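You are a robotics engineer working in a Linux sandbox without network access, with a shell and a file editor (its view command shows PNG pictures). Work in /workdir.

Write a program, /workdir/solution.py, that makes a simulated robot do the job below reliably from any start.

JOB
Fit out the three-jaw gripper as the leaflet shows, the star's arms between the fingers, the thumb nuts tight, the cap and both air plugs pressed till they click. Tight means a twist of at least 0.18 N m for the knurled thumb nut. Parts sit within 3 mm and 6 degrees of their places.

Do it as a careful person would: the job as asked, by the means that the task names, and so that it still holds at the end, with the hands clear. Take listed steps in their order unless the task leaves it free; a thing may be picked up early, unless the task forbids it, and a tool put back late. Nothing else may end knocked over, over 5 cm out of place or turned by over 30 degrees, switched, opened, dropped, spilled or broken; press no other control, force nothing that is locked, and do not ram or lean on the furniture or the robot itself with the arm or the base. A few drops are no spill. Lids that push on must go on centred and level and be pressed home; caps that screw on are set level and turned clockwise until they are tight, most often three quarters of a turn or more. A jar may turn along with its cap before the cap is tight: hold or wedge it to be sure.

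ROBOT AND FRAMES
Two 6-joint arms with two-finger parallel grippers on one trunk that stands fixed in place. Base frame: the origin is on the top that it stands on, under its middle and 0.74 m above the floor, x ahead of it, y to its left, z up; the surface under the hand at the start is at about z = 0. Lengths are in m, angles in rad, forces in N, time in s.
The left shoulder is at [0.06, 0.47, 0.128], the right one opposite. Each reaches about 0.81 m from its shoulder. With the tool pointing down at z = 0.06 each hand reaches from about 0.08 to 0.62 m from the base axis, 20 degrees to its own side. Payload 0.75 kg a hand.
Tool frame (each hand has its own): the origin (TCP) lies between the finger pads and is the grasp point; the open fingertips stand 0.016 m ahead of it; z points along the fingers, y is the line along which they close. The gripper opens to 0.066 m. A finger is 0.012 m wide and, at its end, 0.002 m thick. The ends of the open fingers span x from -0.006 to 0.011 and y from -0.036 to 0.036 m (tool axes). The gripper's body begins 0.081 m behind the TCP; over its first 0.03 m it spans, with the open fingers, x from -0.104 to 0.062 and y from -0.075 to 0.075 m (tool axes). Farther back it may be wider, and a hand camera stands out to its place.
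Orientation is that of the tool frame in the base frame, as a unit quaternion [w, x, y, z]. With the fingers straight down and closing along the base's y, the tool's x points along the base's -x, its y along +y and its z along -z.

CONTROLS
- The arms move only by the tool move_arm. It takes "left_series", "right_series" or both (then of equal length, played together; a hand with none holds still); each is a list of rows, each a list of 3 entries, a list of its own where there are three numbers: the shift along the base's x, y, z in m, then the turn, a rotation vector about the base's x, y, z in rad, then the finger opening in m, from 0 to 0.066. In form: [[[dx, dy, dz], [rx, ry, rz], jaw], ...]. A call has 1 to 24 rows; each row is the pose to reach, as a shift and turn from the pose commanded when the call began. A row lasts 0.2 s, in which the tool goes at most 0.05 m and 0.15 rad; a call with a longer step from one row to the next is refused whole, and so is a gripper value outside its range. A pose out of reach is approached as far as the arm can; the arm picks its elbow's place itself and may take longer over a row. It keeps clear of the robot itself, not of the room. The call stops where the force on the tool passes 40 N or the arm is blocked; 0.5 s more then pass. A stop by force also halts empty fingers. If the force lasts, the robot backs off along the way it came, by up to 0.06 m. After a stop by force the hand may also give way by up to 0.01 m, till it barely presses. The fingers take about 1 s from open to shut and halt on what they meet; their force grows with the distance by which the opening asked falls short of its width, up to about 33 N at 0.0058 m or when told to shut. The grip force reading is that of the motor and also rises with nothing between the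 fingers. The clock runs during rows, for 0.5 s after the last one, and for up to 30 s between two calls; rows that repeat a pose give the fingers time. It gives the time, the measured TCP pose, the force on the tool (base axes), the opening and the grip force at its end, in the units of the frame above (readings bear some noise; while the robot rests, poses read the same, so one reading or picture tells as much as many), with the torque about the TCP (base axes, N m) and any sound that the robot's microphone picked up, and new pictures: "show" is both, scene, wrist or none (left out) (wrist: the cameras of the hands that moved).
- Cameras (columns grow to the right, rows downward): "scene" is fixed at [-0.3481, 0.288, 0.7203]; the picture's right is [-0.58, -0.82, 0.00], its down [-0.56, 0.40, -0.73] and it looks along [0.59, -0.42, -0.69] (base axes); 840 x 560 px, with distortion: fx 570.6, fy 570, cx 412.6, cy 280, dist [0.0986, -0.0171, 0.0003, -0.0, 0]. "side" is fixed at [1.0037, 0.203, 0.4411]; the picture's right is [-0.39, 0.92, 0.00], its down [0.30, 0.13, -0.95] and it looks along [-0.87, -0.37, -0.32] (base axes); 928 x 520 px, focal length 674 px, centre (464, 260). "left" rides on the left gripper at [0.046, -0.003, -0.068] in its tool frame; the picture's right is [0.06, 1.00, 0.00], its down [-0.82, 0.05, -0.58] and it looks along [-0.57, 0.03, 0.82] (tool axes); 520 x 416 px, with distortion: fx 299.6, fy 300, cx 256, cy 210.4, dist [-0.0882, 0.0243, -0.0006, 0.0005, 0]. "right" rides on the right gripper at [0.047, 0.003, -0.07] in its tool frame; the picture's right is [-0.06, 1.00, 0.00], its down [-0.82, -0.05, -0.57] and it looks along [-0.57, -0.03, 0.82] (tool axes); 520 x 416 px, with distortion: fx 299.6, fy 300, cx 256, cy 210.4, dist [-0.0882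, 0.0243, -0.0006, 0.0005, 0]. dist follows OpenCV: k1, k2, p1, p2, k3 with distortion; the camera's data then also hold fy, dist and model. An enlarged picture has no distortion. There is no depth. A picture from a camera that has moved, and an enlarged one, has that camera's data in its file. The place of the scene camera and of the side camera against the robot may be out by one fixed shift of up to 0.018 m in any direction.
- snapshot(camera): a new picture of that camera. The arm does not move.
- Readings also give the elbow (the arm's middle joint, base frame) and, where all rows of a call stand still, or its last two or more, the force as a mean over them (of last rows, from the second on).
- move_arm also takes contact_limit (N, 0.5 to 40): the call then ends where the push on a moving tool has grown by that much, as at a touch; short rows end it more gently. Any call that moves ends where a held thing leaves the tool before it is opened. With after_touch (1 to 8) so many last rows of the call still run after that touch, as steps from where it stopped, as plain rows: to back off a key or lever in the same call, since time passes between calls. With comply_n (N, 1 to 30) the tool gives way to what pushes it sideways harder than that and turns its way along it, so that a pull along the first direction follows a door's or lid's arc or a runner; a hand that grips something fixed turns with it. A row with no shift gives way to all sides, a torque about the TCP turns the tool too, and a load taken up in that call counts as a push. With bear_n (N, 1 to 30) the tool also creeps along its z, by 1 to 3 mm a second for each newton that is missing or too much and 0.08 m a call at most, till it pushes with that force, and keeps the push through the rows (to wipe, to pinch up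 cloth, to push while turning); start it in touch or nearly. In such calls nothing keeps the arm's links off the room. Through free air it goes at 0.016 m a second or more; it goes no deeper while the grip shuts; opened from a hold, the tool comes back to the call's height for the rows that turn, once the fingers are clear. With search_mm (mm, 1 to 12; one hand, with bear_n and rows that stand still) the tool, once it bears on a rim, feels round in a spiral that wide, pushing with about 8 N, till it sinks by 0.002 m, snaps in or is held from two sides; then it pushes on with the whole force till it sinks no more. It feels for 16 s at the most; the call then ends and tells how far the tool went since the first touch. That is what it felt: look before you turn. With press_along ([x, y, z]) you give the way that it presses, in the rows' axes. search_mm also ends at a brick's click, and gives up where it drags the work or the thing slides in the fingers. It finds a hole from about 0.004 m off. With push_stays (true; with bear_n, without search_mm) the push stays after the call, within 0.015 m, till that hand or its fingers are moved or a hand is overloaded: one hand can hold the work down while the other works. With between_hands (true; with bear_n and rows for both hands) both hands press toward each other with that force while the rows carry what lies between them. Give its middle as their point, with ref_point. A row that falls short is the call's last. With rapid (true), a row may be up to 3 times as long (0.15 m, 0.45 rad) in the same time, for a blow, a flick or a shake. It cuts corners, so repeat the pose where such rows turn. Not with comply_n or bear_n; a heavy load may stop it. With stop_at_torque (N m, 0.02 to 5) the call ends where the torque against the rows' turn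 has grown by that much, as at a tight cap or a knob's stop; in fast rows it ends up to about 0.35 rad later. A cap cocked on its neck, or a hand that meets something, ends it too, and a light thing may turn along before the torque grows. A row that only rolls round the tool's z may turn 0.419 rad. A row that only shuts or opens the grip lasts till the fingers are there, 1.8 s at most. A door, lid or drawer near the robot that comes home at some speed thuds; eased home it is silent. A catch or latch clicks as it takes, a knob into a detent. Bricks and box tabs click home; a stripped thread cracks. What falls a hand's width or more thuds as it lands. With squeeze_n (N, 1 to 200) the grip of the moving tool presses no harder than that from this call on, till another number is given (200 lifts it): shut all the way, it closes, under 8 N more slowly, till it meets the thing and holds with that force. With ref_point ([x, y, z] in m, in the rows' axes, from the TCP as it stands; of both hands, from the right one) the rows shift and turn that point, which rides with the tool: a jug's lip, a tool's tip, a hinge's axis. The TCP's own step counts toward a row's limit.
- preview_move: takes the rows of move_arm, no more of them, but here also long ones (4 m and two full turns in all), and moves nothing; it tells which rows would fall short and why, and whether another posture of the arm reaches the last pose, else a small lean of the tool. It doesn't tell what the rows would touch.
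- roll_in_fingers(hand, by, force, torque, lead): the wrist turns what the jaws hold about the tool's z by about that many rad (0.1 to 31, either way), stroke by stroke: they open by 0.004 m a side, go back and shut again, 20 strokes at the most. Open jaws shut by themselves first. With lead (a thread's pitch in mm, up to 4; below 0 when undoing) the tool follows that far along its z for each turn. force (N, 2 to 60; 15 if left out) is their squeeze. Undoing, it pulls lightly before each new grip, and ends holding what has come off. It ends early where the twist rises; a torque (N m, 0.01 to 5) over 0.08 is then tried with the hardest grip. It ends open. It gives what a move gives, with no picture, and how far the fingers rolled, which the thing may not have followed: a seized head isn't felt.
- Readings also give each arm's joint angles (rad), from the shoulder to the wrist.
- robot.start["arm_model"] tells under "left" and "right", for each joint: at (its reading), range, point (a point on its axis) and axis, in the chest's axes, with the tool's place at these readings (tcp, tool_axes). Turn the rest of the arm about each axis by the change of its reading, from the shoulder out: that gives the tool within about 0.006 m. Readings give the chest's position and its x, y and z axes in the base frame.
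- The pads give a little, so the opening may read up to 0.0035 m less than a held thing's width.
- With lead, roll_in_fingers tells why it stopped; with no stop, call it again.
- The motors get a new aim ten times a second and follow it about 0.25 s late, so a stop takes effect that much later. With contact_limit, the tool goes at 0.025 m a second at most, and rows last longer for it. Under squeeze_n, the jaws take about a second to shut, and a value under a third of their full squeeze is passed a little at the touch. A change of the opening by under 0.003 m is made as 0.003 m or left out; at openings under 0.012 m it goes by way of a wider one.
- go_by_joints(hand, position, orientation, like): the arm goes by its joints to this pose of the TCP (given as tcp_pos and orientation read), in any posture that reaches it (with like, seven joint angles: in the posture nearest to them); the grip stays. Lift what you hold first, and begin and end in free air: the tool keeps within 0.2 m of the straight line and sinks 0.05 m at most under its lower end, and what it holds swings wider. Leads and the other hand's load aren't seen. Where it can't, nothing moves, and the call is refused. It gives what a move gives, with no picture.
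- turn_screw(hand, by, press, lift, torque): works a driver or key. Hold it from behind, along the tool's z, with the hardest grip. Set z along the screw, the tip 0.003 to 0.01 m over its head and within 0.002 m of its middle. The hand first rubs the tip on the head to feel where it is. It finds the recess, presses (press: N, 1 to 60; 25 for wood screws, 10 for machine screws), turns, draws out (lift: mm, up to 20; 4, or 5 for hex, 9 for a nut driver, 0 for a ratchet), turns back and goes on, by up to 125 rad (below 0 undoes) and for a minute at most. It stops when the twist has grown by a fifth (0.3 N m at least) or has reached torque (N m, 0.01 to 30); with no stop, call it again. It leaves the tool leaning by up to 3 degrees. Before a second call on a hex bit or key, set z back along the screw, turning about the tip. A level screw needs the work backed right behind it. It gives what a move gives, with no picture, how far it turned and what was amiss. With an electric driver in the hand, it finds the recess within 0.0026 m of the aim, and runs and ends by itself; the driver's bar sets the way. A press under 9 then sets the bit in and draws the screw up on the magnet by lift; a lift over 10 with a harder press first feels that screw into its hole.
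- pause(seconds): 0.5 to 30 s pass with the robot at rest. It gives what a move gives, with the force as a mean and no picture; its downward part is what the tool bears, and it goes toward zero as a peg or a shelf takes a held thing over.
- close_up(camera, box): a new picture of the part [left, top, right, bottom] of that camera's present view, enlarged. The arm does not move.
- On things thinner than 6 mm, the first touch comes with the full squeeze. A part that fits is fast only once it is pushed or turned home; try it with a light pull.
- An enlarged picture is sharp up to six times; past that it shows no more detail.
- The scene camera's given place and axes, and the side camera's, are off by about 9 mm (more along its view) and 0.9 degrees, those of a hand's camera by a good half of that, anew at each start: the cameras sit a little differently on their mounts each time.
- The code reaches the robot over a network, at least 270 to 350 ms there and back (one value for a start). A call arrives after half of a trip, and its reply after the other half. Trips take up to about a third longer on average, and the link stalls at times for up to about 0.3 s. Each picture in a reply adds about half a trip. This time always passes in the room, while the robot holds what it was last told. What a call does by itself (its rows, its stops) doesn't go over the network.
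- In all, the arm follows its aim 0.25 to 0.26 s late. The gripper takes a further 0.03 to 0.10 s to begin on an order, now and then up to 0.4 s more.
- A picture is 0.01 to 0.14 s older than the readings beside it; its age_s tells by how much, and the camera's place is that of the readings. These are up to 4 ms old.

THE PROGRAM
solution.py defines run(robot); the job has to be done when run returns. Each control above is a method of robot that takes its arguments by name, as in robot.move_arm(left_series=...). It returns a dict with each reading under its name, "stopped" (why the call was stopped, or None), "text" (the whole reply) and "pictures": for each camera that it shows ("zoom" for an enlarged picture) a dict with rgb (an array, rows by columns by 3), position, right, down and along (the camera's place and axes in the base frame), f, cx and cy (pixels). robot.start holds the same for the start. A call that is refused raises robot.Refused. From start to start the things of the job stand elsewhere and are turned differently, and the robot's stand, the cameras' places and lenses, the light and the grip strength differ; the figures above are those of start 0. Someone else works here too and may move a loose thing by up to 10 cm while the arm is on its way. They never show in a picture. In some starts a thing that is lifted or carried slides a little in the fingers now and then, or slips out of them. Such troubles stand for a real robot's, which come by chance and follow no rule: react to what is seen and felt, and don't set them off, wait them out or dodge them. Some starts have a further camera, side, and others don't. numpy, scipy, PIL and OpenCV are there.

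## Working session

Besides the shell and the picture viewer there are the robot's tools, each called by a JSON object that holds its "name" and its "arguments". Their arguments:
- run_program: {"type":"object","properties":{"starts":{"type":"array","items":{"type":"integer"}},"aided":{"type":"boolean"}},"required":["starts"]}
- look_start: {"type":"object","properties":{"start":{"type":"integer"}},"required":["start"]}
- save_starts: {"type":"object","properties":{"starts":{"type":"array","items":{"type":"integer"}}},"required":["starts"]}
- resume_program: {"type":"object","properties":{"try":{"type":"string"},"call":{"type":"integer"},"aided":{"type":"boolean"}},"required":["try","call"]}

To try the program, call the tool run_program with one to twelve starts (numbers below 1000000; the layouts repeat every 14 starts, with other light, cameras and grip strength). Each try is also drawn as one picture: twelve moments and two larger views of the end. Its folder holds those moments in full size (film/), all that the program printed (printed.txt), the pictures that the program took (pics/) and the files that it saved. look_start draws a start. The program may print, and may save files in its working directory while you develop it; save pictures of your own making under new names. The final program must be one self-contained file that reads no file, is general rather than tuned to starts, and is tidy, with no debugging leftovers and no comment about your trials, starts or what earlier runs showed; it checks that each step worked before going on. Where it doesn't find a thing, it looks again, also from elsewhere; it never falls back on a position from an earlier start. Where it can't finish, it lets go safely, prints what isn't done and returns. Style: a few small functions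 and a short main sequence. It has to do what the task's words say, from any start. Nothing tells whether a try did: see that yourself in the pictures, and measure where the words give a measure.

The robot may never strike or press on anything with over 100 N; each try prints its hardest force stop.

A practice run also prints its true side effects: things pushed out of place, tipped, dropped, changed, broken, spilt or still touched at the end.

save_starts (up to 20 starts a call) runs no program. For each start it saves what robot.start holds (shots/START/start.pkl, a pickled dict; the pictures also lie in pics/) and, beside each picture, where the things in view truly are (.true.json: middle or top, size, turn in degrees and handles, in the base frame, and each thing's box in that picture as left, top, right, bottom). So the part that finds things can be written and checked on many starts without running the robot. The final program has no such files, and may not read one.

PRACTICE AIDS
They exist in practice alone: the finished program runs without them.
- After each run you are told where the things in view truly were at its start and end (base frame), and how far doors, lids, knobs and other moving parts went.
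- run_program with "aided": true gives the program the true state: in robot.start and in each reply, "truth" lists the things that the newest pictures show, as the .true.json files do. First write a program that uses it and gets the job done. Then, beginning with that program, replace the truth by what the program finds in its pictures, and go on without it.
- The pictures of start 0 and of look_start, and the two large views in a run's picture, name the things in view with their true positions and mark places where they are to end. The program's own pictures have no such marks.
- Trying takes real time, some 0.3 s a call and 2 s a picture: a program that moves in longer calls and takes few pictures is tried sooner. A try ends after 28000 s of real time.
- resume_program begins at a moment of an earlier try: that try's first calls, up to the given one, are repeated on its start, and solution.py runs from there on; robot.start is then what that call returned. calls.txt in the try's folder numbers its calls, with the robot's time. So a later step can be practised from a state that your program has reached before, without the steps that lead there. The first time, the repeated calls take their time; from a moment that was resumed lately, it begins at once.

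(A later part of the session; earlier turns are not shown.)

```bash
cd /workdir && cat dev/src/30_arm.py dev/src/40_calib.py
```

```text
# ---------------------------------------------------------------- arms

JOINTS = [0, 1, 3, 4, 5, 6]
OPEN, TRAVEL, BERTH = 66, 190, 150      # widest opening, height for travel, berth given to the trunk
TOUCH = 12                              # an upward force that friction alone does not explain


class Arm:
    """One arm, with what it has learnt about the errors of its readings."""

    def __init__(self, robot, side):
        self.robot, self.side, self.reply = robot, side, robot.start
        model, chest = robot.start["arm_model"][side], np.array(robot.start["chest position"])
        self.pivots = (np.array(model["point"])[JOINTS] + chest) * 1000
        self.axes, self.rest, self.limits = (np.array(model[k])[JOINTS] for k in ("axis", "at", "range"))
        self.rest_tool = framed(model["tcp"] + chest, model["tool_axes"])
        self.wide = Picture(robot.start["pictures"][side])
        self.eye = self.read_eye = inv(self.read) @ self.wide.read      # the camera in the tool frame
        self.base = self.mean_base = np.eye(4)                          # the base in the world frame
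        self.aim, self.jaw = self.read, OPEN                            # what was last commanded
        self.offsets, self.clicks = np.zeros(6), 0
        self.table = None                                               # the table's colour to its camera
        self.held = None                                                # (part, pose in the tool frame)

    def reading(self, name):
        return np.array(self.reply[f"{self.side}_{name}"])

    @property
    def read(self):
        """The tool's pose in the base frame, as read."""
        turn = Rotation.from_quat(np.roll(self.reading("orientation"), -1)).as_rotvec()
        return pose(self.reading("tcp_pos") * 1000, turn)

    @property
    def joints(self):
        """The joint readings, made finer by the reading of the tool's pose."""
        joints = self.reading("joint angles")[JOINTS]
        T, J = self.forward(joints)
        return joints + np.linalg.solve(J, twist(self.read, T))

    @property
    def gap(self):
        return self.reading("finger_gap") * 1000

    @property
    def push(self):
        return self.reading("contact_force")[2]

    @property
    def tool(self):
        """The tool's true pose in the world."""
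        return self.base @ self.error(self.joints, self.offsets) @ self.read

    @property
    def camera(self):
        return self.tool @ self.eye

    @property
    def shoulder(self):
        return apply(self.base, self.pivots[1])

    def forward(self, joints):
        """The tool's pose in the base frame at these joint angles, and its Jacobian."""
        T, pivots, axes = np.eye(4), [], []
        for pivot, axis, turn in zip(self.pivots, self.axes, joints - self.rest):
            pivots.append(apply(T, pivot))
            axes.append(T[:3, :3] @ axis)
            T = T @ pose(pivot, axis * turn)
            T[:3, 3] -= T[:3, :3] @ pivot
        T = T @ self.rest_tool
        return T, np.c_[np.cross(axes, T[:3, 3] - pivots), axes].T

    def error(self, joints, offsets):
        return self.forward(joints + offsets)[0] @ inv(self.forward(joints)[0])

    def solve(self, goal):
        """The joint readings that bring the tool to a pose in the world, or None if none do well."""
        goal, joints = inv(self.base) @ goal, self.rest.copy()
        joints[5] += np.radians(heading((inv(goal) @ self.rest_tool)[:, 0])) * np.sign(self.axes[5, 2])
        for _ in range(25):
            T, J = self.forward(joints)
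            step = np.linalg.solve(J, twist(goal, T))
            joints += step / max(1, abs(step).max() / .3)
            if abs(step).max() < 1e-3:
                joints = (joints - self.offsets + np.pi) % (2 * np.pi) - np.pi
                room = np.minimum(joints - self.limits[:, 0], self.limits[:, 1] - joints)
                return joints if (room > (.1, .1, .3, 1.8, .03, .15)).all() else None
        return None

    def call(self, control, **arguments):
        try:
            reply = getattr(self.robot, control)(**arguments)
        except self.robot.Refused as refusal:
            raise Failed(f"the {self.side} arm refused: {refusal}") from None
        if control == "move_arm":
            self.reply = reply
            self.clicks += bool(re.search("heard:.*(snap|click)", reply["text"]))
        elif control != "preview_move":
            self.reply = {**self.reply, **reply}
        return reply

    def series(self, aims):
        """The argument that takes the tool through these poses of the base frame, a row each."""
        steps = [twist(T, self.aim) for T in aims]
        return {f"{self.side}_series": [[(step[:3] / 1000).tolist(), step[3:].tolist(), self.jaw / 1000]
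                                        for step in steps]}

    def follow(self, aims, rows=24, **options):
        """Commands poses of the base frame, so many to a call. Tells why it stopped, if it did."""
        for first in range(0, len(aims), rows):
            some = aims[first:first + rows]
            stopped = self.call("move_arm", **self.series(some), **options)["stopped"]
            self.aim = self.read if stopped else some[-1]
            if stopped:
                return stopped
        return None

    def path(self, goals, step, lead=0, fade=False):
        """The poses to command for straight lines through goals in the world.

        The joints lag behind their commands. That lag is kept up, unless it is to fade on the way;
        lead is added to the shoulder's.
        """
        joints, read = self.joints, self.read
        lag = np.linalg.solve(self.forward(joints)[1], twist(self.aim, read))
        rest = inv(self.error(joints, lag) @ read) @ self.aim
        way = [(joints, read[:3, 3])]
        for goal in goals:
            (joints, at), end = way[-1], self.solve(goal)
            if end is None:
                raise Failed(f"the {self.side} arm cannot reach {goal[:3, 3].round()}")
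            shift = self.forward(end)[0][:3, 3] - at
            n = int(max(norm(shift) / step, abs(end - joints).sum() / .12)) + 1
            way += [(joints + t * (end - joints), at + t * shift) for t in np.arange(1, n + 1) / n]
        aims = []
        for k, (joints, at) in enumerate(way[1:], 2):
            T = self.forward(joints + lag * (1 - fade * k / len(way)) + (0, lead, 0, 0, 0, 0))[0]
            aims.append(pose(at - self.forward(joints)[0][:3, 3]) @ T @ rest)
        return aims

    def move(self, *goals, step=35, lead=0, fade=False):
        stopped = self.follow(self.path(goals, step, lead, fade))
        if stopped:
            raise Failed(f"the {self.side} arm {stopped}")

    def route(self, goal):
        """The stops on a way to a pose from above, over the chuck and well round the trunk."""
        def clear(T):
            away = T[:2, 3] - self.base[:2, 3]
            return pose((*away * max(BERTH / norm(away) - 1, 0), 0)) @ T

        height = max(TRAVEL, self.tool[2, 3], goal[2, 3])
        first, last = (raised(T, height - T[2, 3]) for T in (self.tool, goal))
        ends = [self.solve(clear(T)) for T in (first, last)]
        halfway = self.base @ self.forward(np.mean([self.joints if end is None else end for end in ends], 0))[0]
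        halfway[:3, 3] = (clear(first) + clear(last))[:3, 3] / 2
        stops = [first, clear(first), clear(halfway), clear(last), last]
        if norm(first[:2, 3] - last[:2, 3]) < 30 and angle(first, last) < 30:
            stops = [first, last]
        return [T for T in map(self.within_reach, stops) if T is not None] + [goal]

    def within_reach(self, T):
        """A pose, drawn toward the shoulder if the arm needs that, or None."""
        inward = placed(yaw=self.outward(T[:3, 3]))[:3, 0]
        tries = (pose(-inward * back) @ T for back in range(0, 160, 20))
        return next((T for T in tries if self.solve(T) is not None), None)

    def travel(self, goal):
        self.move(*self.route(goal), fade=True)

    def clear_rows(self, aims):
        """Through how many of these commands the robot would go without falling short."""
        short = re.search(r"short: rows? (\d+)", self.call("preview_move", **self.series(aims))["text"])
        return int(short[1]) - 1 if short else len(aims)

    def allows(self, goal):
        """Whether the robot, which keeps clear of itself, would go to a pose."""
        aims = self.path(self.route(goal), 100, fade=True)
        aims = aims[::-(len(aims) // 12 + 1)][::-1]
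        return self.clear_rows(aims) == len(aims)

    def settle(self, goal, within, tries=6):
        """Corrects the tool's pose until it is this near to a goal, or it bears on something."""
        for _ in range(tries):
            tool = self.tool
            miss = twist(goal, tool)
            near = norm(miss[:2]) < within and -1.5 * within < miss[2] < 3 and norm(miss[3:]) < .02
            if near or self.push > TOUCH:
                return
            shift = .7 * miss[:3] * (1, 1, not 0 < miss[2] < 3)
            self.move(pose(tool[:3, 3] + shift, .7 * miss[3:]) @ pose(-tool[:3, 3]) @ tool, step=4)

    def ease(self):
        """Takes the push off whatever the hand bears on."""
        for _ in range(4):
            if self.push > 6:
                self.follow([pose(self.reading("contact_force") / (5, 5, 1.7)) @ self.aim])

    def rise(self, height):
        """Lifts straight up. The shoulder sticks the most, so it is given a start."""
        self.move(raised(self.tool, height), step=6, lead=-.025)

    def roll(self, turn, step, **options):
        """Turns the tool about its z by the wrist alone. Tells why it stopped, if it did."""
        n = int(abs(turn) / step) + 1
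        aims = [self.aim @ pose(turn=(0, 0, turn * k / n)) for k in range(1, n + 1)]
        return self.follow(aims, min(int(3 / step), 24), **options)

    def grip(self, opening):
        self.jaw = opening
        self.follow([self.aim])

    def look(self, at=None, span=None):
        """A picture from the hand: the whole view, or enlarged to span mm round a point in the world."""
        if at is None:
            return Picture(self.call("snapshot", camera=self.side)["pictures"][self.side])
        at = apply(inv(self.camera), at)
        half = np.clip(span * self.wide.focal[0] / at[2] / self.wide.size[1], .17, 1) * self.wide.size / 2
        middle = np.clip(self.wide.project(at), half, self.wide.size - half)
        window = np.r_[middle - half, middle + half].astype(int).tolist()
        return Picture(self.call("close_up", camera=self.side, box=window)["pictures"]["zoom"])

    def covers(self, others=()):
        """The fingers and other (model, pose) pairs that may hide things, in the camera's frame."""
        view = inv(self.camera)
        return [(fingers(round(self.gap - 1)), inv(self.eye))] + [(model, view @ T) for model, T in others]

    def outward(self, at):
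        """The heading from the shoulder to a point."""
        return heading(np.subtract(at[:2], self.shoulder[:2]))

    def around(self, swing, out, height, pitch=0):
        """A pose of the tool, swing degrees from straight ahead toward the other arm."""
        yaw = -swing * np.sign(self.pivots[1, 1])
        return self.base @ placed((*self.pivots[1, :2], 0), yaw) @ down((out, 0, height), 0, pitch)

    def park(self):
        self.travel(self.around(25, 230, 230))


# ---------------------------------------------------------------- calibration

def find_fingertips(arm):
    """Sets the camera's place on the tool by where it sees the open fingers."""
    picture, model = arm.look(apply(arm.tool, (3, 0, 16)), 100), fingers(arm.gap)
    guesses = [inv(arm.read_eye) @ pose((0, 0, z)) for z in range(-9, 10, 3)]
    T, match = best(fit(picture, model, T, (6, 6, 6, .15, .15, .15), 2)
                    for T in search(picture, model, guesses, grid(guesses[0], 14, 1), .8))
    if match > .55:
        arm.eye = inv(T)
    return match > .55


def find_chuck(arm, span, yaws):
    """The chuck's pose in the camera's frame from a rough idea of it, or None."""
    picture, guess = arm.look(), inv(arm.camera)
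    found = search(picture, CHUCK, [guess @ placed(yaw=yaw) for yaw in yaws], grid(guess, span, 4), 2.5)
    T, _ = best(fit(picture, CHUCK, T, (30, 30, 15, 5, 5, 5), 10, arm.covers()) for T in found)
    T, match = best(fit(picture, CHUCK, T @ placed(yaw=yaw), (30, 30, 15, 5, 5, 5), 3, arm.covers())
                    for yaw in (0, 120, 240))
    return (T, picture) if match > .4 else None


def adjust(arm, sightings, eye):
    """Fits the base's place, the joints' offsets and the camera's mount to sightings of the chuck."""
    def unpack(x):
        base = pose(x[:3], (0, 0, x[3]))
        return base, np.r_[0, x[4:9]], pose(np.add(x[9:12], (0, 0, 16)), x[12:]) @ pose((0, 0, -16)) @ eye

    def misses(x):
        base, offsets, mount = unpack(x)
        found = [[x[2] / 1.5], x[4:9] / (.015, .015, .06, .06, .03), x[9:12] / .4, x[12:] / .008]
        for joints, read, chuck in sightings:
            T = base @ arm.error(joints, offsets) @ read @ mount @ chuck
            found += [(apply(T, (0, 0, 90)) - (0, 0, 90)) / .25, rotvec(T) / .003]
        return np.concatenate(found)

    joints, read, chuck = sightings[0]
    rough = inv(read @ eye @ chuck)
    start = np.r_[rough[:2, 3], 0, np.radians(heading(rough[:, 0])), np.zeros(11)]
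    solution = least_squares(misses, start, x_scale="jac", loss="soft_l1", f_scale=2).x
    arm.base, arm.offsets, arm.eye = unpack(solution)
    arm.mean_base = arm.base


def calibrate(arm, other):
    """Finds the chuck and learns the arm's errors from views of it in several postures."""
    for swing in (25, 45, 5):
        arm.travel(arm.around(swing, 230, 200, 15))
        if find_fingertips(arm):
            break
    else:
        raise Failed(f"the {arm.side} camera does not show the fingertips")
    eye, sightings = arm.eye, []
    for swing, out in ((85, 310), (70, 340), (75, 400), (55, 370)):
        arm.base = arm.mean_base = pose((-150, 0, 0)) if other is None else other.base
        arm.travel(arm.around(swing, out, 280, 10))
        seen = find_chuck(arm, *((120, range(-180, 180, 6)) if other is None else (60, (-6, 0, 6))))
        if seen:
            break
    else:
        raise Failed("the chuck was not found")
    for view in ((0, 40, 200, 0), (70, 45, 170, 0), (-50, 50, 190, 0), (0, 130, 210, -25), None):
        if seen:
            sightings.append((arm.joints, seen[1].read @ inv(arm.read_eye), seen[0]))
            adjust(arm, sightings, eye)
        if view:
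            turn, back, height, pitch = view
            yaw = arm.outward((0, 0)) + turn * np.sign(arm.pivots[1, 1])
            arm.travel(placed((20, 0, 0), yaw) @ down((-back + 30, 0, height), 0, pitch))
            seen = find_chuck(arm, 16, (-3, 0, 3))
    if len(sightings) < 4:
        raise Failed(f"the {arm.side} arm could not be calibrated")
```

```bash
cd /workdir && cat dev/src/50_bench.py dev/src/60_plan.py
```

```text
# ---------------------------------------------------------------- finding the parts

NEAR, FAR = np.array([-225, -560]), np.array([345, 560])    # the table in front of the leaflet
CELLS = np.moveaxis(np.mgrid[NEAR[0]:FAR[0]:4, NEAR[1]:FAR[1]:4, 6:7][..., 0], 0, -1).astype(float)
VIEWS = [[(80, 230), (50, 230), (65, 140)], [(65, 360), (100, 300), (30, 360), (110, 150), (10, 170)]]


class Thing:
    """A part that lies somewhere."""

    def __init__(self, part, T):
        self.part, self.pose = part, T
        self.middle, self.body = apply(T, part.middle), (part.model, T)


class Bench:
    """What is known of the table, and which arm works over it."""

    def __init__(self, arms):
        self.arms, self.arm = arms, arms[-1]
        left, right = (arm.shoulder for arm in arms)
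        middle = np.mean([arm.pivots[1] for arm in arms], 0)
        self.base = placed((left + right) / 2, heading(left - right) - 90) @ pose(-middle)
        self.loose, self.fitted, self.bumps = [], [], []
        self.ground = np.full(CELLS.shape[:2], np.nan)      # how high each cell seems to be covered

    def use(self, arm):
        if arm is not self.arm:
            self.arm.park()
        self.arm, arm.base = arm, arm.mean_base
        return arm

    def fixtures(self):
        return [(CHUCK, np.eye(4)), (TRUNK, self.base)] + [thing.body for thing in self.fitted]

    def missing(self, part):
        known = [thing.part for thing in self.loose + self.fitted]
        return [kind for kind, _ in STEPS].count(part) > known.count(part)

    def forget(self, at, reach):
        self.loose = [thing for thing in self.loose if norm(thing.middle[:2] - at[:2]) > reach]


def recognise(bench, part, at, floor, expected=None):
    """The part near a point, from a close-up, whichever way it lies on a floor that high, or None."""
    arm = bench.arm
    picture, view, covers = arm.look(at, part.size + 40), inv(arm.camera), arm.covers(bench.fixtures())
    guesses = [view @ pose((at[0], at[1], floor)) @ part.lying(rest, yaw) for rest in part.rests
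               for yaw in range(0, 360 // (1 if rest[1] % 180 else len(part.twins)), 10)]
    found = search(picture, part.model, guesses, grid(view, 20, 2), 2, 6)
    tries = [(T, .03, 1) for T in found] + [(T, 15, .8) for T in found[:3]]
    if expected is not None:
        tries += [(T, .03, 1.15) for T in search(picture, part.model, [view @ expected], grid(view, 14, 1), 1)]
    fits = [(*fit(picture, part.model, T, (8, 8, 8, tilt, tilt, 8), 5, covers, view), favour)
            for T, tilt, favour in tries]
    T, match, _ = max(fits, key=lambda one: one[1] * one[2])
    return Thing(part, arm.camera @ T) if match > .3 else None


def scan(bench):
    """Takes a wide picture, looks closely at what may be missing parts, and maps the ground."""
    arm = bench.arm
    picture, view = arm.look(), inv(arm.camera)
    spots, areas = picture.ground(arm.camera, 18)
    table = ((spots[..., :2] > NEAR) & (spots[..., :2] < FAR)).all(-1) & (areas < 3)
    free = table & ~picture.outline(bench.fixtures(), view)
    shades = picture.rgb[free]
    arm.table = np.median(shades[shades[:, 1] > np.percentile(shades[:, 1], 90) / 2], 0)
    masks = picture.colours(arm.table)
    rim = grown(np.pad(~np.ones(picture.size[::-1] - 2, bool), 1, constant_values=True), 1)
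    for blob in blobs(masks["black"] & ~picture.outline(bench.fixtures(), view)):
        if (blob & rim).any():
            rim = rim | grown(blob, 2)
    free &= ~picture.outline([thing.body for thing in bench.loose], view)
    for part in (STAR, SPRING, CAP, FINGER, PLUG, NUT):
        for blob in blobs(grown(masks[part.colour], 1) & free & ~rim)[:8]:
            while bench.missing(part) and .04 < areas[blob & free].sum() / part.size ** 2 < 3:
                if (grown(blob, 1) & rim).any():
                    break
                thing = recognise(bench, part, spots[blob & free].mean(0), 6)
                if not thing or any(norm(thing.middle - other.middle) < 12 for other in bench.loose):
                    break
                bench.loose.append(thing)
                free &= ~picture.outline([thing.body], view)
    heights = np.where(masks["table"], 0, np.where(masks["other"], 20, 9)).astype(np.float32)
    heights[~free | rim] = np.nan
    cells = apply(view, CELLS)
    seen = cv2.remap(heights, picture.project(cells).astype(np.float32), None, cv2.INTER_NEAREST,
                     borderValue=np.nan)
    np.copyto(bench.ground, seen, where=np.isfinite(seen) & (cells[..., 2] > 0))


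def survey(bench):
    """Looks over the table, from more and more places, until no part is missing."""
    for views in VIEWS:
        for arm in sorted(bench.arms, key=lambda arm: arm is not bench.arm):
            for swing, out in views:
                if not any(bench.missing(part) for part, _ in STEPS):
                    return
                bench.use(arm).jaw = OPEN
                arm.travel(arm.around(swing, out, 305))
                scan(bench)


# ---------------------------------------------------------------- planning

def obstacles(bench, skip=None):
    """Points that the hand must not meet, and points that it had better keep away from."""
    covered = bench.ground > 0
    hard = [apply(T, cloud(model)) for model, T in bench.fixtures()]
    soft = [apply(thing.pose, thing.part.points) for thing in bench.loose if thing is not skip]
    ground = np.c_[CELLS[covered][:, :2], bench.ground[covered]]
    return np.concatenate(hard), np.concatenate([ground, *soft, *bench.bumps])


def room(solids, tool, points):
    """How far the solids of a hand stay from these points, up to 30 mm."""
    local = apply(inv(tool), points)
    local = local[(abs(local) < (135, 105, 230)).all(1) & (local[:, 2] < 46)]
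    return min(solid.outside(local).max(1).min(initial=30) for solid in solids)


def effort(arm, tool, width, hard, soft):
    """What speaks against holding something that wide at a pose: infinite where it cannot be done."""
    tilt, solids = 180 - lean(tool), fingers(width + 10) + HAND
    corners = apply(tool, np.concatenate([solid.corners for solid in solids]))
    if tilt > 52 or corners[:, 2].min() < .5:
        return np.inf
    clear = room(solids, tool, hard)
    joints = arm.solve(tool) if clear > 1 else None
    if joints is None or arm.solve(raised(tool, 70)) is None:
        return np.inf
    crowded = min(clear, room(solids, tool, soft))
    leaflet = max(0, (NEAR[0] + 30 - corners[:, 2] / 2 - corners[:, 0]).max())
    reach = norm(apply(tool, (0, 0, -200)) - arm.shoulder)
    return ((tilt / 20) ** 2 + abs(joints[5]) * .7 + (reach / 540) ** 12 + (200 / reach) ** 6
            + 30 / (max(crowded, 0) + 2) + 3 * max(-crowded, 0) + leaflet / 8)


def choices(arm, places, grip, width):
    """The (pose, obstacles, thing) places at which a grip can be held, each after its effort, best first."""
    rated = [(effort(arm, T @ grip, width, *around), T, thing) for T, around, thing in places]
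    return sorted((one for one in rated if one[0] < np.inf), key=lambda one: one[0])


def plan(bench, things, targets):
    """The best way to bring one of some like things to one of the targets, or None.

    Gives the arm, the grip, its width, the thing, the pose by which it is taken and the target.
    """
    part, ways = things[0].part, []
    sources = [(thing.pose @ twin, around, thing) for thing in things
               for around in [obstacles(bench, thing)] for twin in part.twins]
    around = obstacles(bench)
    for arm in bench.arms:
        for grip, width in part.grips:
            takes = choices(arm, sources, grip, width)
            puts = takes and choices(arm, [(T, around, None) for T in targets], grip, width)
            ways.append((arm, grip, width, takes, puts))
    for _ in range(40):
        ways = [way for way in ways if way[3] and way[4]]
        if not ways:
            break
        arm, grip, width, takes, puts = min(ways, key=lambda way: way[3][0][0] + way[4][0][0])
        refused = next((some for some in (puts, takes) if not bench.use(arm).allows(some[0][1] @ grip)), None)
        if refused is None:
            return arm, grip, width, takes[0][2], takes[0][1], puts[0][1]
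        del refused[0]
    return None


def free_places(bench, part, rest):
    """Poses in which a part can be put down on bare table, as near to both arms as may be."""
    bare = 4 * cv2.distanceTransform(np.pad(bench.ground == 0, 1).astype(np.uint8), cv2.DIST_L2, 3)[1:-1, 1:-1]
    spots, places = CELLS[bare > part.size / 2 + 18] * (1, 1, 0), []
    for thing in bench.loose:
        spots = spots[norm(spots - thing.middle, axis=1) > (part.size + thing.part.size) / 2 + 25]
    while len(spots) and len(places) < 4 * 18:
        spot = spots[np.max([norm(spots - arm.shoulder, axis=1) for arm in bench.arms], 0).argmin()]
        places += [pose(spot) @ part.lying(rest, yaw) for yaw in range(0, 360, 20)]
        spots = spots[norm(spots - spot, axis=1) > 80]
    return places
```

```bash
cd /workdir && cat dev/src/70_work.py dev/src/80_screw.py dev/src/90_main.py dev/hooks.py dev/build.sh
```

```text
# ---------------------------------------------------------------- handling

def sight(arm, part, guesses, span, doubt, others=(), axes=None):
    """A part's pose in the world from a close-up, given rough poses, and how well it matches."""
    picture, view = arm.look(apply(guesses[0], part.middle), part.size + 2 * span), inv(arm.camera)
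    axes, covers = view if axes is None else view @ axes, arm.covers(others)
    found = search(picture, part.model, [view @ T for T in guesses], grid(axes, span, 1), .8)
    T, match = best(fit(picture, part.model, T, doubt, 2.5, covers, axes) for T in [view @ guesses[0]] + found)
    return arm.camera @ T, match


def inspect(arm):
    """Finds how the held part sits in the fingers."""
    part, held = arm.held
    if arm.gap < 5:
        raise Failed(f"the {part.name} slipped out")
    guesses = [arm.tool @ placed(PAD, 0, pitch) @ pose(-PAD) @ held for pitch in (0, -12, 12, -25, 25)]
    T, match = sight(arm, part, guesses, 5, (2, 1, 2, 2, 5, 2), axes=arm.tool)
    if match > .25:
        arm.held = part, inv(arm.tool) @ T


def trim(bench, at):
    """Makes the world agree with the chuck as the hand sees it now near a point."""
    arm = bench.arm
    picture = arm.look(at, 110)
    others = bench.fixtures()[2:] + [(part.model, arm.tool @ T) for part, T in filter(None, [arm.held])]
    T, match = fit(picture, CHUCK, inv(arm.camera), (3, 3, 3, .3, .3, .3), 3, arm.covers(others))
    if match > .3:
        arm.base = inv(arm.camera @ T) @ arm.base


def pick(bench, arm, grip, width, thing, T):
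    """Takes a thing that was last seen at T."""
    part = thing.part
    bench.use(arm).jaw = width + 16
    arm.travel(T @ grip @ pose((0, 0, -55)))
    bench.loose.remove(thing)
    seen = recognise(bench, part, thing.middle, apply(T, part.points)[:, 2].min(), T)
    if seen is None:
        raise Failed(f"the {part.name} is no longer there")
    now = min((seen.pose @ twin for twin in part.twins), key=lambda now: angle(now, T))
    if angle(now, T) > 15 or norm(seen.middle - thing.middle) > 15:
        bench.loose.append(seen)
        return False
    tool = now @ grip
    arm.move(tool @ pose((0, 0, -22)))
    arm.settle(tool @ pose((0, 0, -22)), 2.5, 3)
    arm.move(tool @ pose((0, 0, -5)), step=6)
    arm.settle(tool, 1.2)
    if arm.tool[2, 3] > tool[2, 3] + 3.5:
        bench.bumps.append(apply(arm.tool, [(3, side * (arm.gap + 1) / 2, 14) for side in (1, -1)]))
        raise Failed(f"the fingers met something beside the {part.name}")
    arm.ease()
    arm.grip(0)
    if not -4.5 < arm.gap - width < 3.5:
        raise Failed(f"the fingers did not close well on the {part.name}")
    arm.held = part, inv(arm.tool) @ now
    arm.rise(40)
    inspect(arm)
    return True


def let_go(arm):
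    """Opens the fingers a little and leaves upward."""
    arm.ease()
    arm.held = None
    arm.grip(min(arm.gap + 18, OPEN))
    arm.rise(45)


def set_down(bench, target):
    """Puts the held part on the table."""
    arm = bench.arm
    part, tool = arm.held[0], target @ inv(arm.held[1])
    arm.travel(raised(tool, 25))
    inspect(arm)
    tool = target @ inv(arm.held[1])
    arm.move(raised(tool, 6), step=6)
    arm.settle(raised(tool, -2), 1.5)
    bench.loose.append(Thing(part, arm.tool @ arm.held[1]))
    let_go(arm)


def steer(arm, goal, sink, slack):
    """A step down that also draws the held part to within slack of the upright line through its goal."""
    T = arm.tool @ arm.held[1]
    miss = twist(goal, T)
    shift = .6 * miss[:2] * max(1 - slack / (norm(miss[:2]) + 1e-6), 0)
    arm.move(pose(T[:3, 3] + (*shift, -sink), .6 * miss[3:]) @ pose(-T[:3, 3]) @ arm.tool)


def lower(arm, goal):
    """Brings the held part down into its place. Tells whether it got there, and clicked if it has to."""
    part, clicks, waits = arm.held[0], arm.clicks, 0
    for _ in range(50):
        at = (arm.tool @ arm.held[1])[:3, 3]
        over, home = at[2] - part.entry, at[2] < goal[2, 3] + (5 if part.push else 2.5)
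        if part.push and arm.clicks > clicks:
            return True
        if arm.push > ((part.push or 8) if home else TOUCH):
            return home and not part.push
        if arm.gap < 5:
            break
        wait = 0 < over < 5 and norm(at[:2] - goal[:2, 3]) > .6 and waits < 8
        waits += wait
        steer(arm, goal, .3 if wait else 5 if over > 10 else 2.5 if over > -3 else 3.5, .6 * (over < -3))
    return False


def insert(bench, goal):
    """Fits the held part to the chuck, and lets go of it."""
    arm, part = bench.arm, bench.arm.held[0]
    mouth = np.r_[goal[:2, 3], part.entry]
    arm.travel(raised(goal, part.entry + 38 - goal[2, 3]) @ inv(arm.held[1]))
    arm.move(raised(goal, part.entry + 22 - goal[2, 3]) @ inv(arm.held[1]))
    for aside in (0, 0, 1.2, -1.2):
        inspect(arm)
        trim(bench, mouth)
        if lower(arm, pose(arm.tool[:3, 0] * (aside, aside, 0)) @ goal):
            return let_go(arm)
        arm.ease()
        arm.rise(part.entry + 18 - (arm.tool @ arm.held[1])[2, 3])
    raise Failed(f"the {part.name} does not go in")


def check(bench, part, goal):
    """Looks whether a part sits in its place."""
    T, match = sight(bench.arm, part, [goal], 4, (3, 3, 4, 3, 3, 5), bench.fixtures())
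    turned = lean(T) if len(part.twins) > 3 else angle(T, goal)
    if match < .2:
        raise Failed(f"the {part.name} is not seen in its place")
    if match > .35 and (norm(T[:3, 3] - goal[:3, 3]) > 3.5 or turned > 5):
        bench.loose.append(Thing(part, T))
        raise Failed(f"the {part.name} does not sit well")


def free_hand(bench):
    """After a failure: puts down what the hand holds, and forgets what may have been disturbed."""
    arm = bench.arm
    if arm.held and arm.gap > 5:
        part, held = arm.held
        for rest in part.rests:
            places = [(T, obstacles(bench), None) for T in free_places(bench, part, rest)]
            for _, target, _ in choices(arm, places, inv(held), round(arm.gap))[:1]:
                return set_down(bench, target)
    bench.forget(arm.tool[:3, 3], 200)
    let_go(arm)


def bring(bench, part, goal):
    """One go at a step: fits a part, or moves it to where that can be done. Tells whether it is fitted."""
    if bench.missing(part):
        survey(bench)
    things = [thing for thing in bench.loose if thing.part is part]
    if not things:
        raise Failed(f"no {part.name} was found")
    way = plan(bench, things, [goal @ twin for twin in part.twins])
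    if way:
        if not pick(bench, *way[:-1]):
            return False
        insert(bench, way[-1])
        check(bench, part, way[-1])
        return True
    for rest in part.rests:
        way = plan(bench, things, free_places(bench, part, rest))
        if way:
            if pick(bench, *way[:-1]):
                set_down(bench, way[-1])
            return False
    raise Failed(f"no hand can take the {part.name}")


# ---------------------------------------------------------------- screwing

TIGHT = .32     # the reading of the wrist's torque, friction included, at which a nut is well tight


def take_stand(bench, nut):
    """Brings a hand down round a nut. Gives its pose there, and how far it can roll back and forth."""
    around, at = obstacles(bench), nut[:3, 3] + (0, 0, 35)
    stands = [(effort(arm, T, 26, *around), arm, T) for arm in bench.arms
              for T in [down(at, yaw) for yaw in range(0, 360, 15)]]
    for cost, arm, tool in sorted(stands, key=lambda one: one[0])[:16]:
        if cost < np.inf and bench.use(arm).allows(tool):
            break
    else:
        raise Failed("no hand can reach the nut")
    arm.jaw = 40
    arm.travel(raised(tool, 40))
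    trim(bench, nut[:3, 3])
    arm.settle(raised(tool, 22), 2, 3)
    arm.move(raised(tool, 5), step=6)
    arm.settle(tool, 1.2)
    ends, wrist = [], arm.joints[5]
    for way in (-1, 1):
        turns = [pose(turn=(0, 0, way * turn)) for turn in np.arange(.2, 3, .2)]
        own = [effort(arm, tool @ turn, 26, *around) < np.inf and abs(wrist - way * .2 * k) < 2.9
               for k, turn in enumerate(turns, 1)]
        clear = min((own + [False]).index(False), arm.clear_rows([arm.aim @ turn for turn in turns]))
        ends.append(way * .2 * clear)
    return tool, wrist, ends


def tighten(arm):
    """Turns the held nut on in small steps. Tells whether it has become tight."""
    for _ in range(8):
        arm.roll(.045, 1)
        if arm.reading("wrist_torque")[2] > TIGHT:
            arm.roll(-.04, 1)
            return True
    return False


def screw(bench, nut):
    """Screws down a nut that rests on its stud, stroke by stroke, until it is tight at this pose."""
    tool, wrist, (back, forth) = take_stand(bench, nut)
    arm, turned, stopped = bench.arm, 0, None
    if forth - back < .5:
        raise Failed("there is no room to turn the nut")
    while turned < (THREAD + 3) * 2 * np.pi:
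        arm.roll(back - (wrist - arm.joints[5]), .4)
        arm.settle(tool @ pose(turn=(0, 0, back)), 1.5, 3)
        arm.grip(0)
        if not 20 < arm.gap < 29:
            raise Failed("the nut is not on its stud")
        if stopped and tighten(arm):
            return let_go(arm)
        if not turned:
            arm.follow([raised(arm.aim, -3)])
        slow = turned + forth - back > (THREAD - .5) * 2 * np.pi
        stopped = arm.roll(forth - (wrist - arm.joints[5]), .12 if slow else .3, stop_at_torque=.2)
        turned += max(wrist - arm.joints[5] - back, .5)
        arm.grip(40)
    raise Failed("the nut does not become tight")


# ---------------------------------------------------------------- the job

def do_step(bench, part, goal):
    """Fits one part, with several goes at it."""
    for _ in range(10):
        try:
            if bring(bench, part, goal):
                if part is NUT:
                    goal = raised(goal, -THREAD)
                    screw(bench, goal)
                    check(bench, part, goal)
                return bench.fitted.append(Thing(part, goal))
        except Failed as failure:
            print(f"Trying again: {failure}.")
            free_hand(bench)
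    raise Failed(f"the {part.name} could not be fitted")


def run(robot):
    left, right = arms = Arm(robot, "left"), Arm(robot, "right")
    right.park()
    calibrate(left, None)
    left.park()
    calibrate(right, left)
    bench = Bench(arms)
    try:
        for part, goal in STEPS:
            do_step(bench, part, goal)
    except Failed as failure:
        print(f"Stopped: {failure}. Not done:", ", ".join(part.name for part, _ in STEPS[len(bench.fitted):]))
    bench.arm.park()

# ======== dev hooks
import pickle as _pk, time as _tm, traceback as _tb, os as _os
np.set_printoptions(precision=2, suppress=True, linewidth=220)
_O = open('out.txt', 'w'); _N = [0, 0]; _T0=_tm.time()
def out(*a): print(_N[0], *a, file=_O, flush=True)
_R = open('raw.pkl', 'wb'); _call0 = Arm.call
PARTS={p.name:p for p in (SPRING,STAR,CAP,FINGER,NUT,PLUG)}
START=int(_os.getcwd().split('start')[-1]); _B=[None]; _S=[]
def _things(l): return [(t.part.name,t.pose) for t in l]
def _call(self, control, **k):
    r = _call0(self, control, **k); _N[0] += 1
    _pk.dump((_N[0], self.side, control, k, {a: b for a, b in r.items() if a not in ('pictures',)}), _R); _R.flush()
    for c, p in r.get('pictures', {}).items():
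        b=_B[0]
        _pk.dump(dict(pic=p, side=self.side, tool=self.tool, eye=self.eye, gap=self.gap, base=self.base, held=None if self.held is None else (self.held[0].name, self.held[1]), truth=r.get('truth'), table=self.table, bench=b and dict(base=b.base,loose=_things(b.loose),fitted=_things(b.fitted))), open(f'p{_N[0]:04d}.pkl', 'wb'))
    if control=='preview_move' and 'every row' not in r['text']: out('   ? ',r['text'][:150])
    if control not in ('snapshot', 'close_up', 'preview_move'):
        extra = [l for l in r['text'].split('\n') if not l.startswith(('left_', 'right_', 'chest', 'time', 'left joints', 'right joints', 'stops so far', 'stopped'))]
        T = self.tool
        out('   .', self.side[0], len(k[self.side+'_series']), 't%.0f' % r['time'], T[:3, 3].round(1), np.degrees(T[:2, 2]).round(1), 'F', self.reading('contact_force'), 'tz%.2f'%self.reading('wrist_torque')[2], 'w%.0f'%np.degrees(self.joints[5]), 'gap %.1f' % self.gap, (r['stopped'] or '')[:70], ' | '.join(extra)[:170])
    return r
Arm.call = _call
_fit0 = fit; _F = open('fits.pkl', 'wb'); _M=[]
def fit(picture, model, guess, doubt, reach, covers=(), axes=None):
    T, m = _fit0(picture, model, guess, doubt, reach, covers, axes); _M.append(round(float(m),2))
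    _pk.dump((_N[0], next((n for n, p in PARTS.items() if p.model is model), 'chuck' if model is CHUCK else 'other'), guess, T, m), _F); _F.flush()
    return T, m
def _wrap(name,before=None,after=None):
    f=globals()[name]
    def g(*a,**k):
        s=before(*a,**k) if before else None; _M.clear()
        r=f(*a,**k)
        if after: after(s,r,*a,**k)
        return r
    globals()[name]=g
def _d(T,O): return twist(T,O)[:3].round(1), np.degrees(twist(T,O)[3:]).round(1)
def _ps(T): return f'{T[:3,3].round(1)} lean {lean(T):.0f} yaw {heading(T[:,0]):.0f}'
_wrap('recognise',None,lambda s,r,b,p,at,fl,e=None: out('RECOG',p.name,at.round(),r and _ps(r.pose),_M,'' if e is None or not r else _d(r.pose,e)))
_wrap('inspect',lambda a:a.held[1],lambda s,r,a: out('inspect',max(_M),a.held[1][:3,3].round(1),*_d(a.held[1],s)))
_wrap('trim',lambda b,at:b.arm.base,lambda s,r,b,at: out('trim',_M,(apply(b.arm.base@inv(s),at)-at).round(1),_d(b.arm.base,s)[1]))
_wrap('steer',None,lambda s,r,a,g,*_: out('at',*_d(a.tool@a.held[1],g)))
_wrap('lower',None,lambda s,r,a,g: out('LOWER',a.held[0].name,r))
_wrap('sight',None,lambda s,r,a,p,g,*x,**k: a.held or out('SIGHT',p.name,round(r[1],2),*_d(r[0],g[0])))
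_wrap('plan',lambda *a:_tm.process_time(),lambda s,r,b,t,g: out('PLAN',t[0].part.name,'cpu %.0f'%(_tm.process_time()-s),r and (r[0].side,'tilt %.0f/%.0f'%(180-lean(r[4]@r[1]),180-lean(r[5]@r[1])),'from',_ps(r[4]),'to',_ps(r[5]))))
_wrap('take_stand',None,lambda s,r,b,n: out('STAND',b.arm.side,np.degrees([r[1],*r[2]]).round()))
_wrap('tighten',None,lambda s,r,a: out('TIGHTEN',r))
_wrap('scan',None,lambda s,r,b: (out('SCAN',[t.part.name for t in b.loose]),np.save('ground.npy',b.ground)))
def _step(b,p,g):
    _B[0]=b; out('STEP',p.name,g[:3,3].round(),'wall %.0f cpu %.0f'%(_tm.time()-_T0,_tm.process_time()))
    _pk.dump(dict(arms=[{k:v for k,v in a.__dict__.items() if k not in('robot','wide','held','reply')} for a in b.arms],arm=b.arms.index(b.arm),base=b.base,loose=_things(b.loose),fitted=_things(b.fitted),ground=b.ground,n=_N[0],start=_S[0]),open(f'ck_{len(b.fitted)}.pkl','wb'))
_wrap('do_step',_step)
_print=print
def print(*a,**k):
    if 'file' not in k: out('PRINT',*a)
    _print(*a,**k)
def restore(robot,f):
    st=_pk.load(open(f,'rb')); now=robot.start; s0=st['start']
    _S[0]=s0; robot.start=s0; arms=[Arm(robot,'left'),Arm(robot,'right')]; robot.start=now
    for a,d in zip(arms,st['arms']): a.__dict__.update(d); a.reply={**s0,**now}
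    b=Bench(arms); b.arm=arms[st['arm']]; b.base=st['base']; b.ground=st['ground']; _B[0]=b
    b.loose,b.fitted=([Thing(PARTS[n],T) for n,T in st[k]] for k in ('loose','fitted'))
    return b
_run0=run
def run(robot):
    _S.append(robot.start)
    try: (globals().get('experiment') or _run0)(robot)
    except Exception: out('CRASH',_tb.format_exc()); raise
    finally: out('END wall %.0f cpu %.0f'%(_tm.time()-_T0,_tm.process_time()))
#!/bin/bash
# build.sh [experiment.py] ; build.sh final
cd /workdir
if [ "$1" = final ]; then cat dev/src/*.py > solution.py; else cat dev/src/*.py dev/hooks.py $1 > solution.py; fi
python3 -c "import ast;ast.parse(open('solution.py').read())"
```

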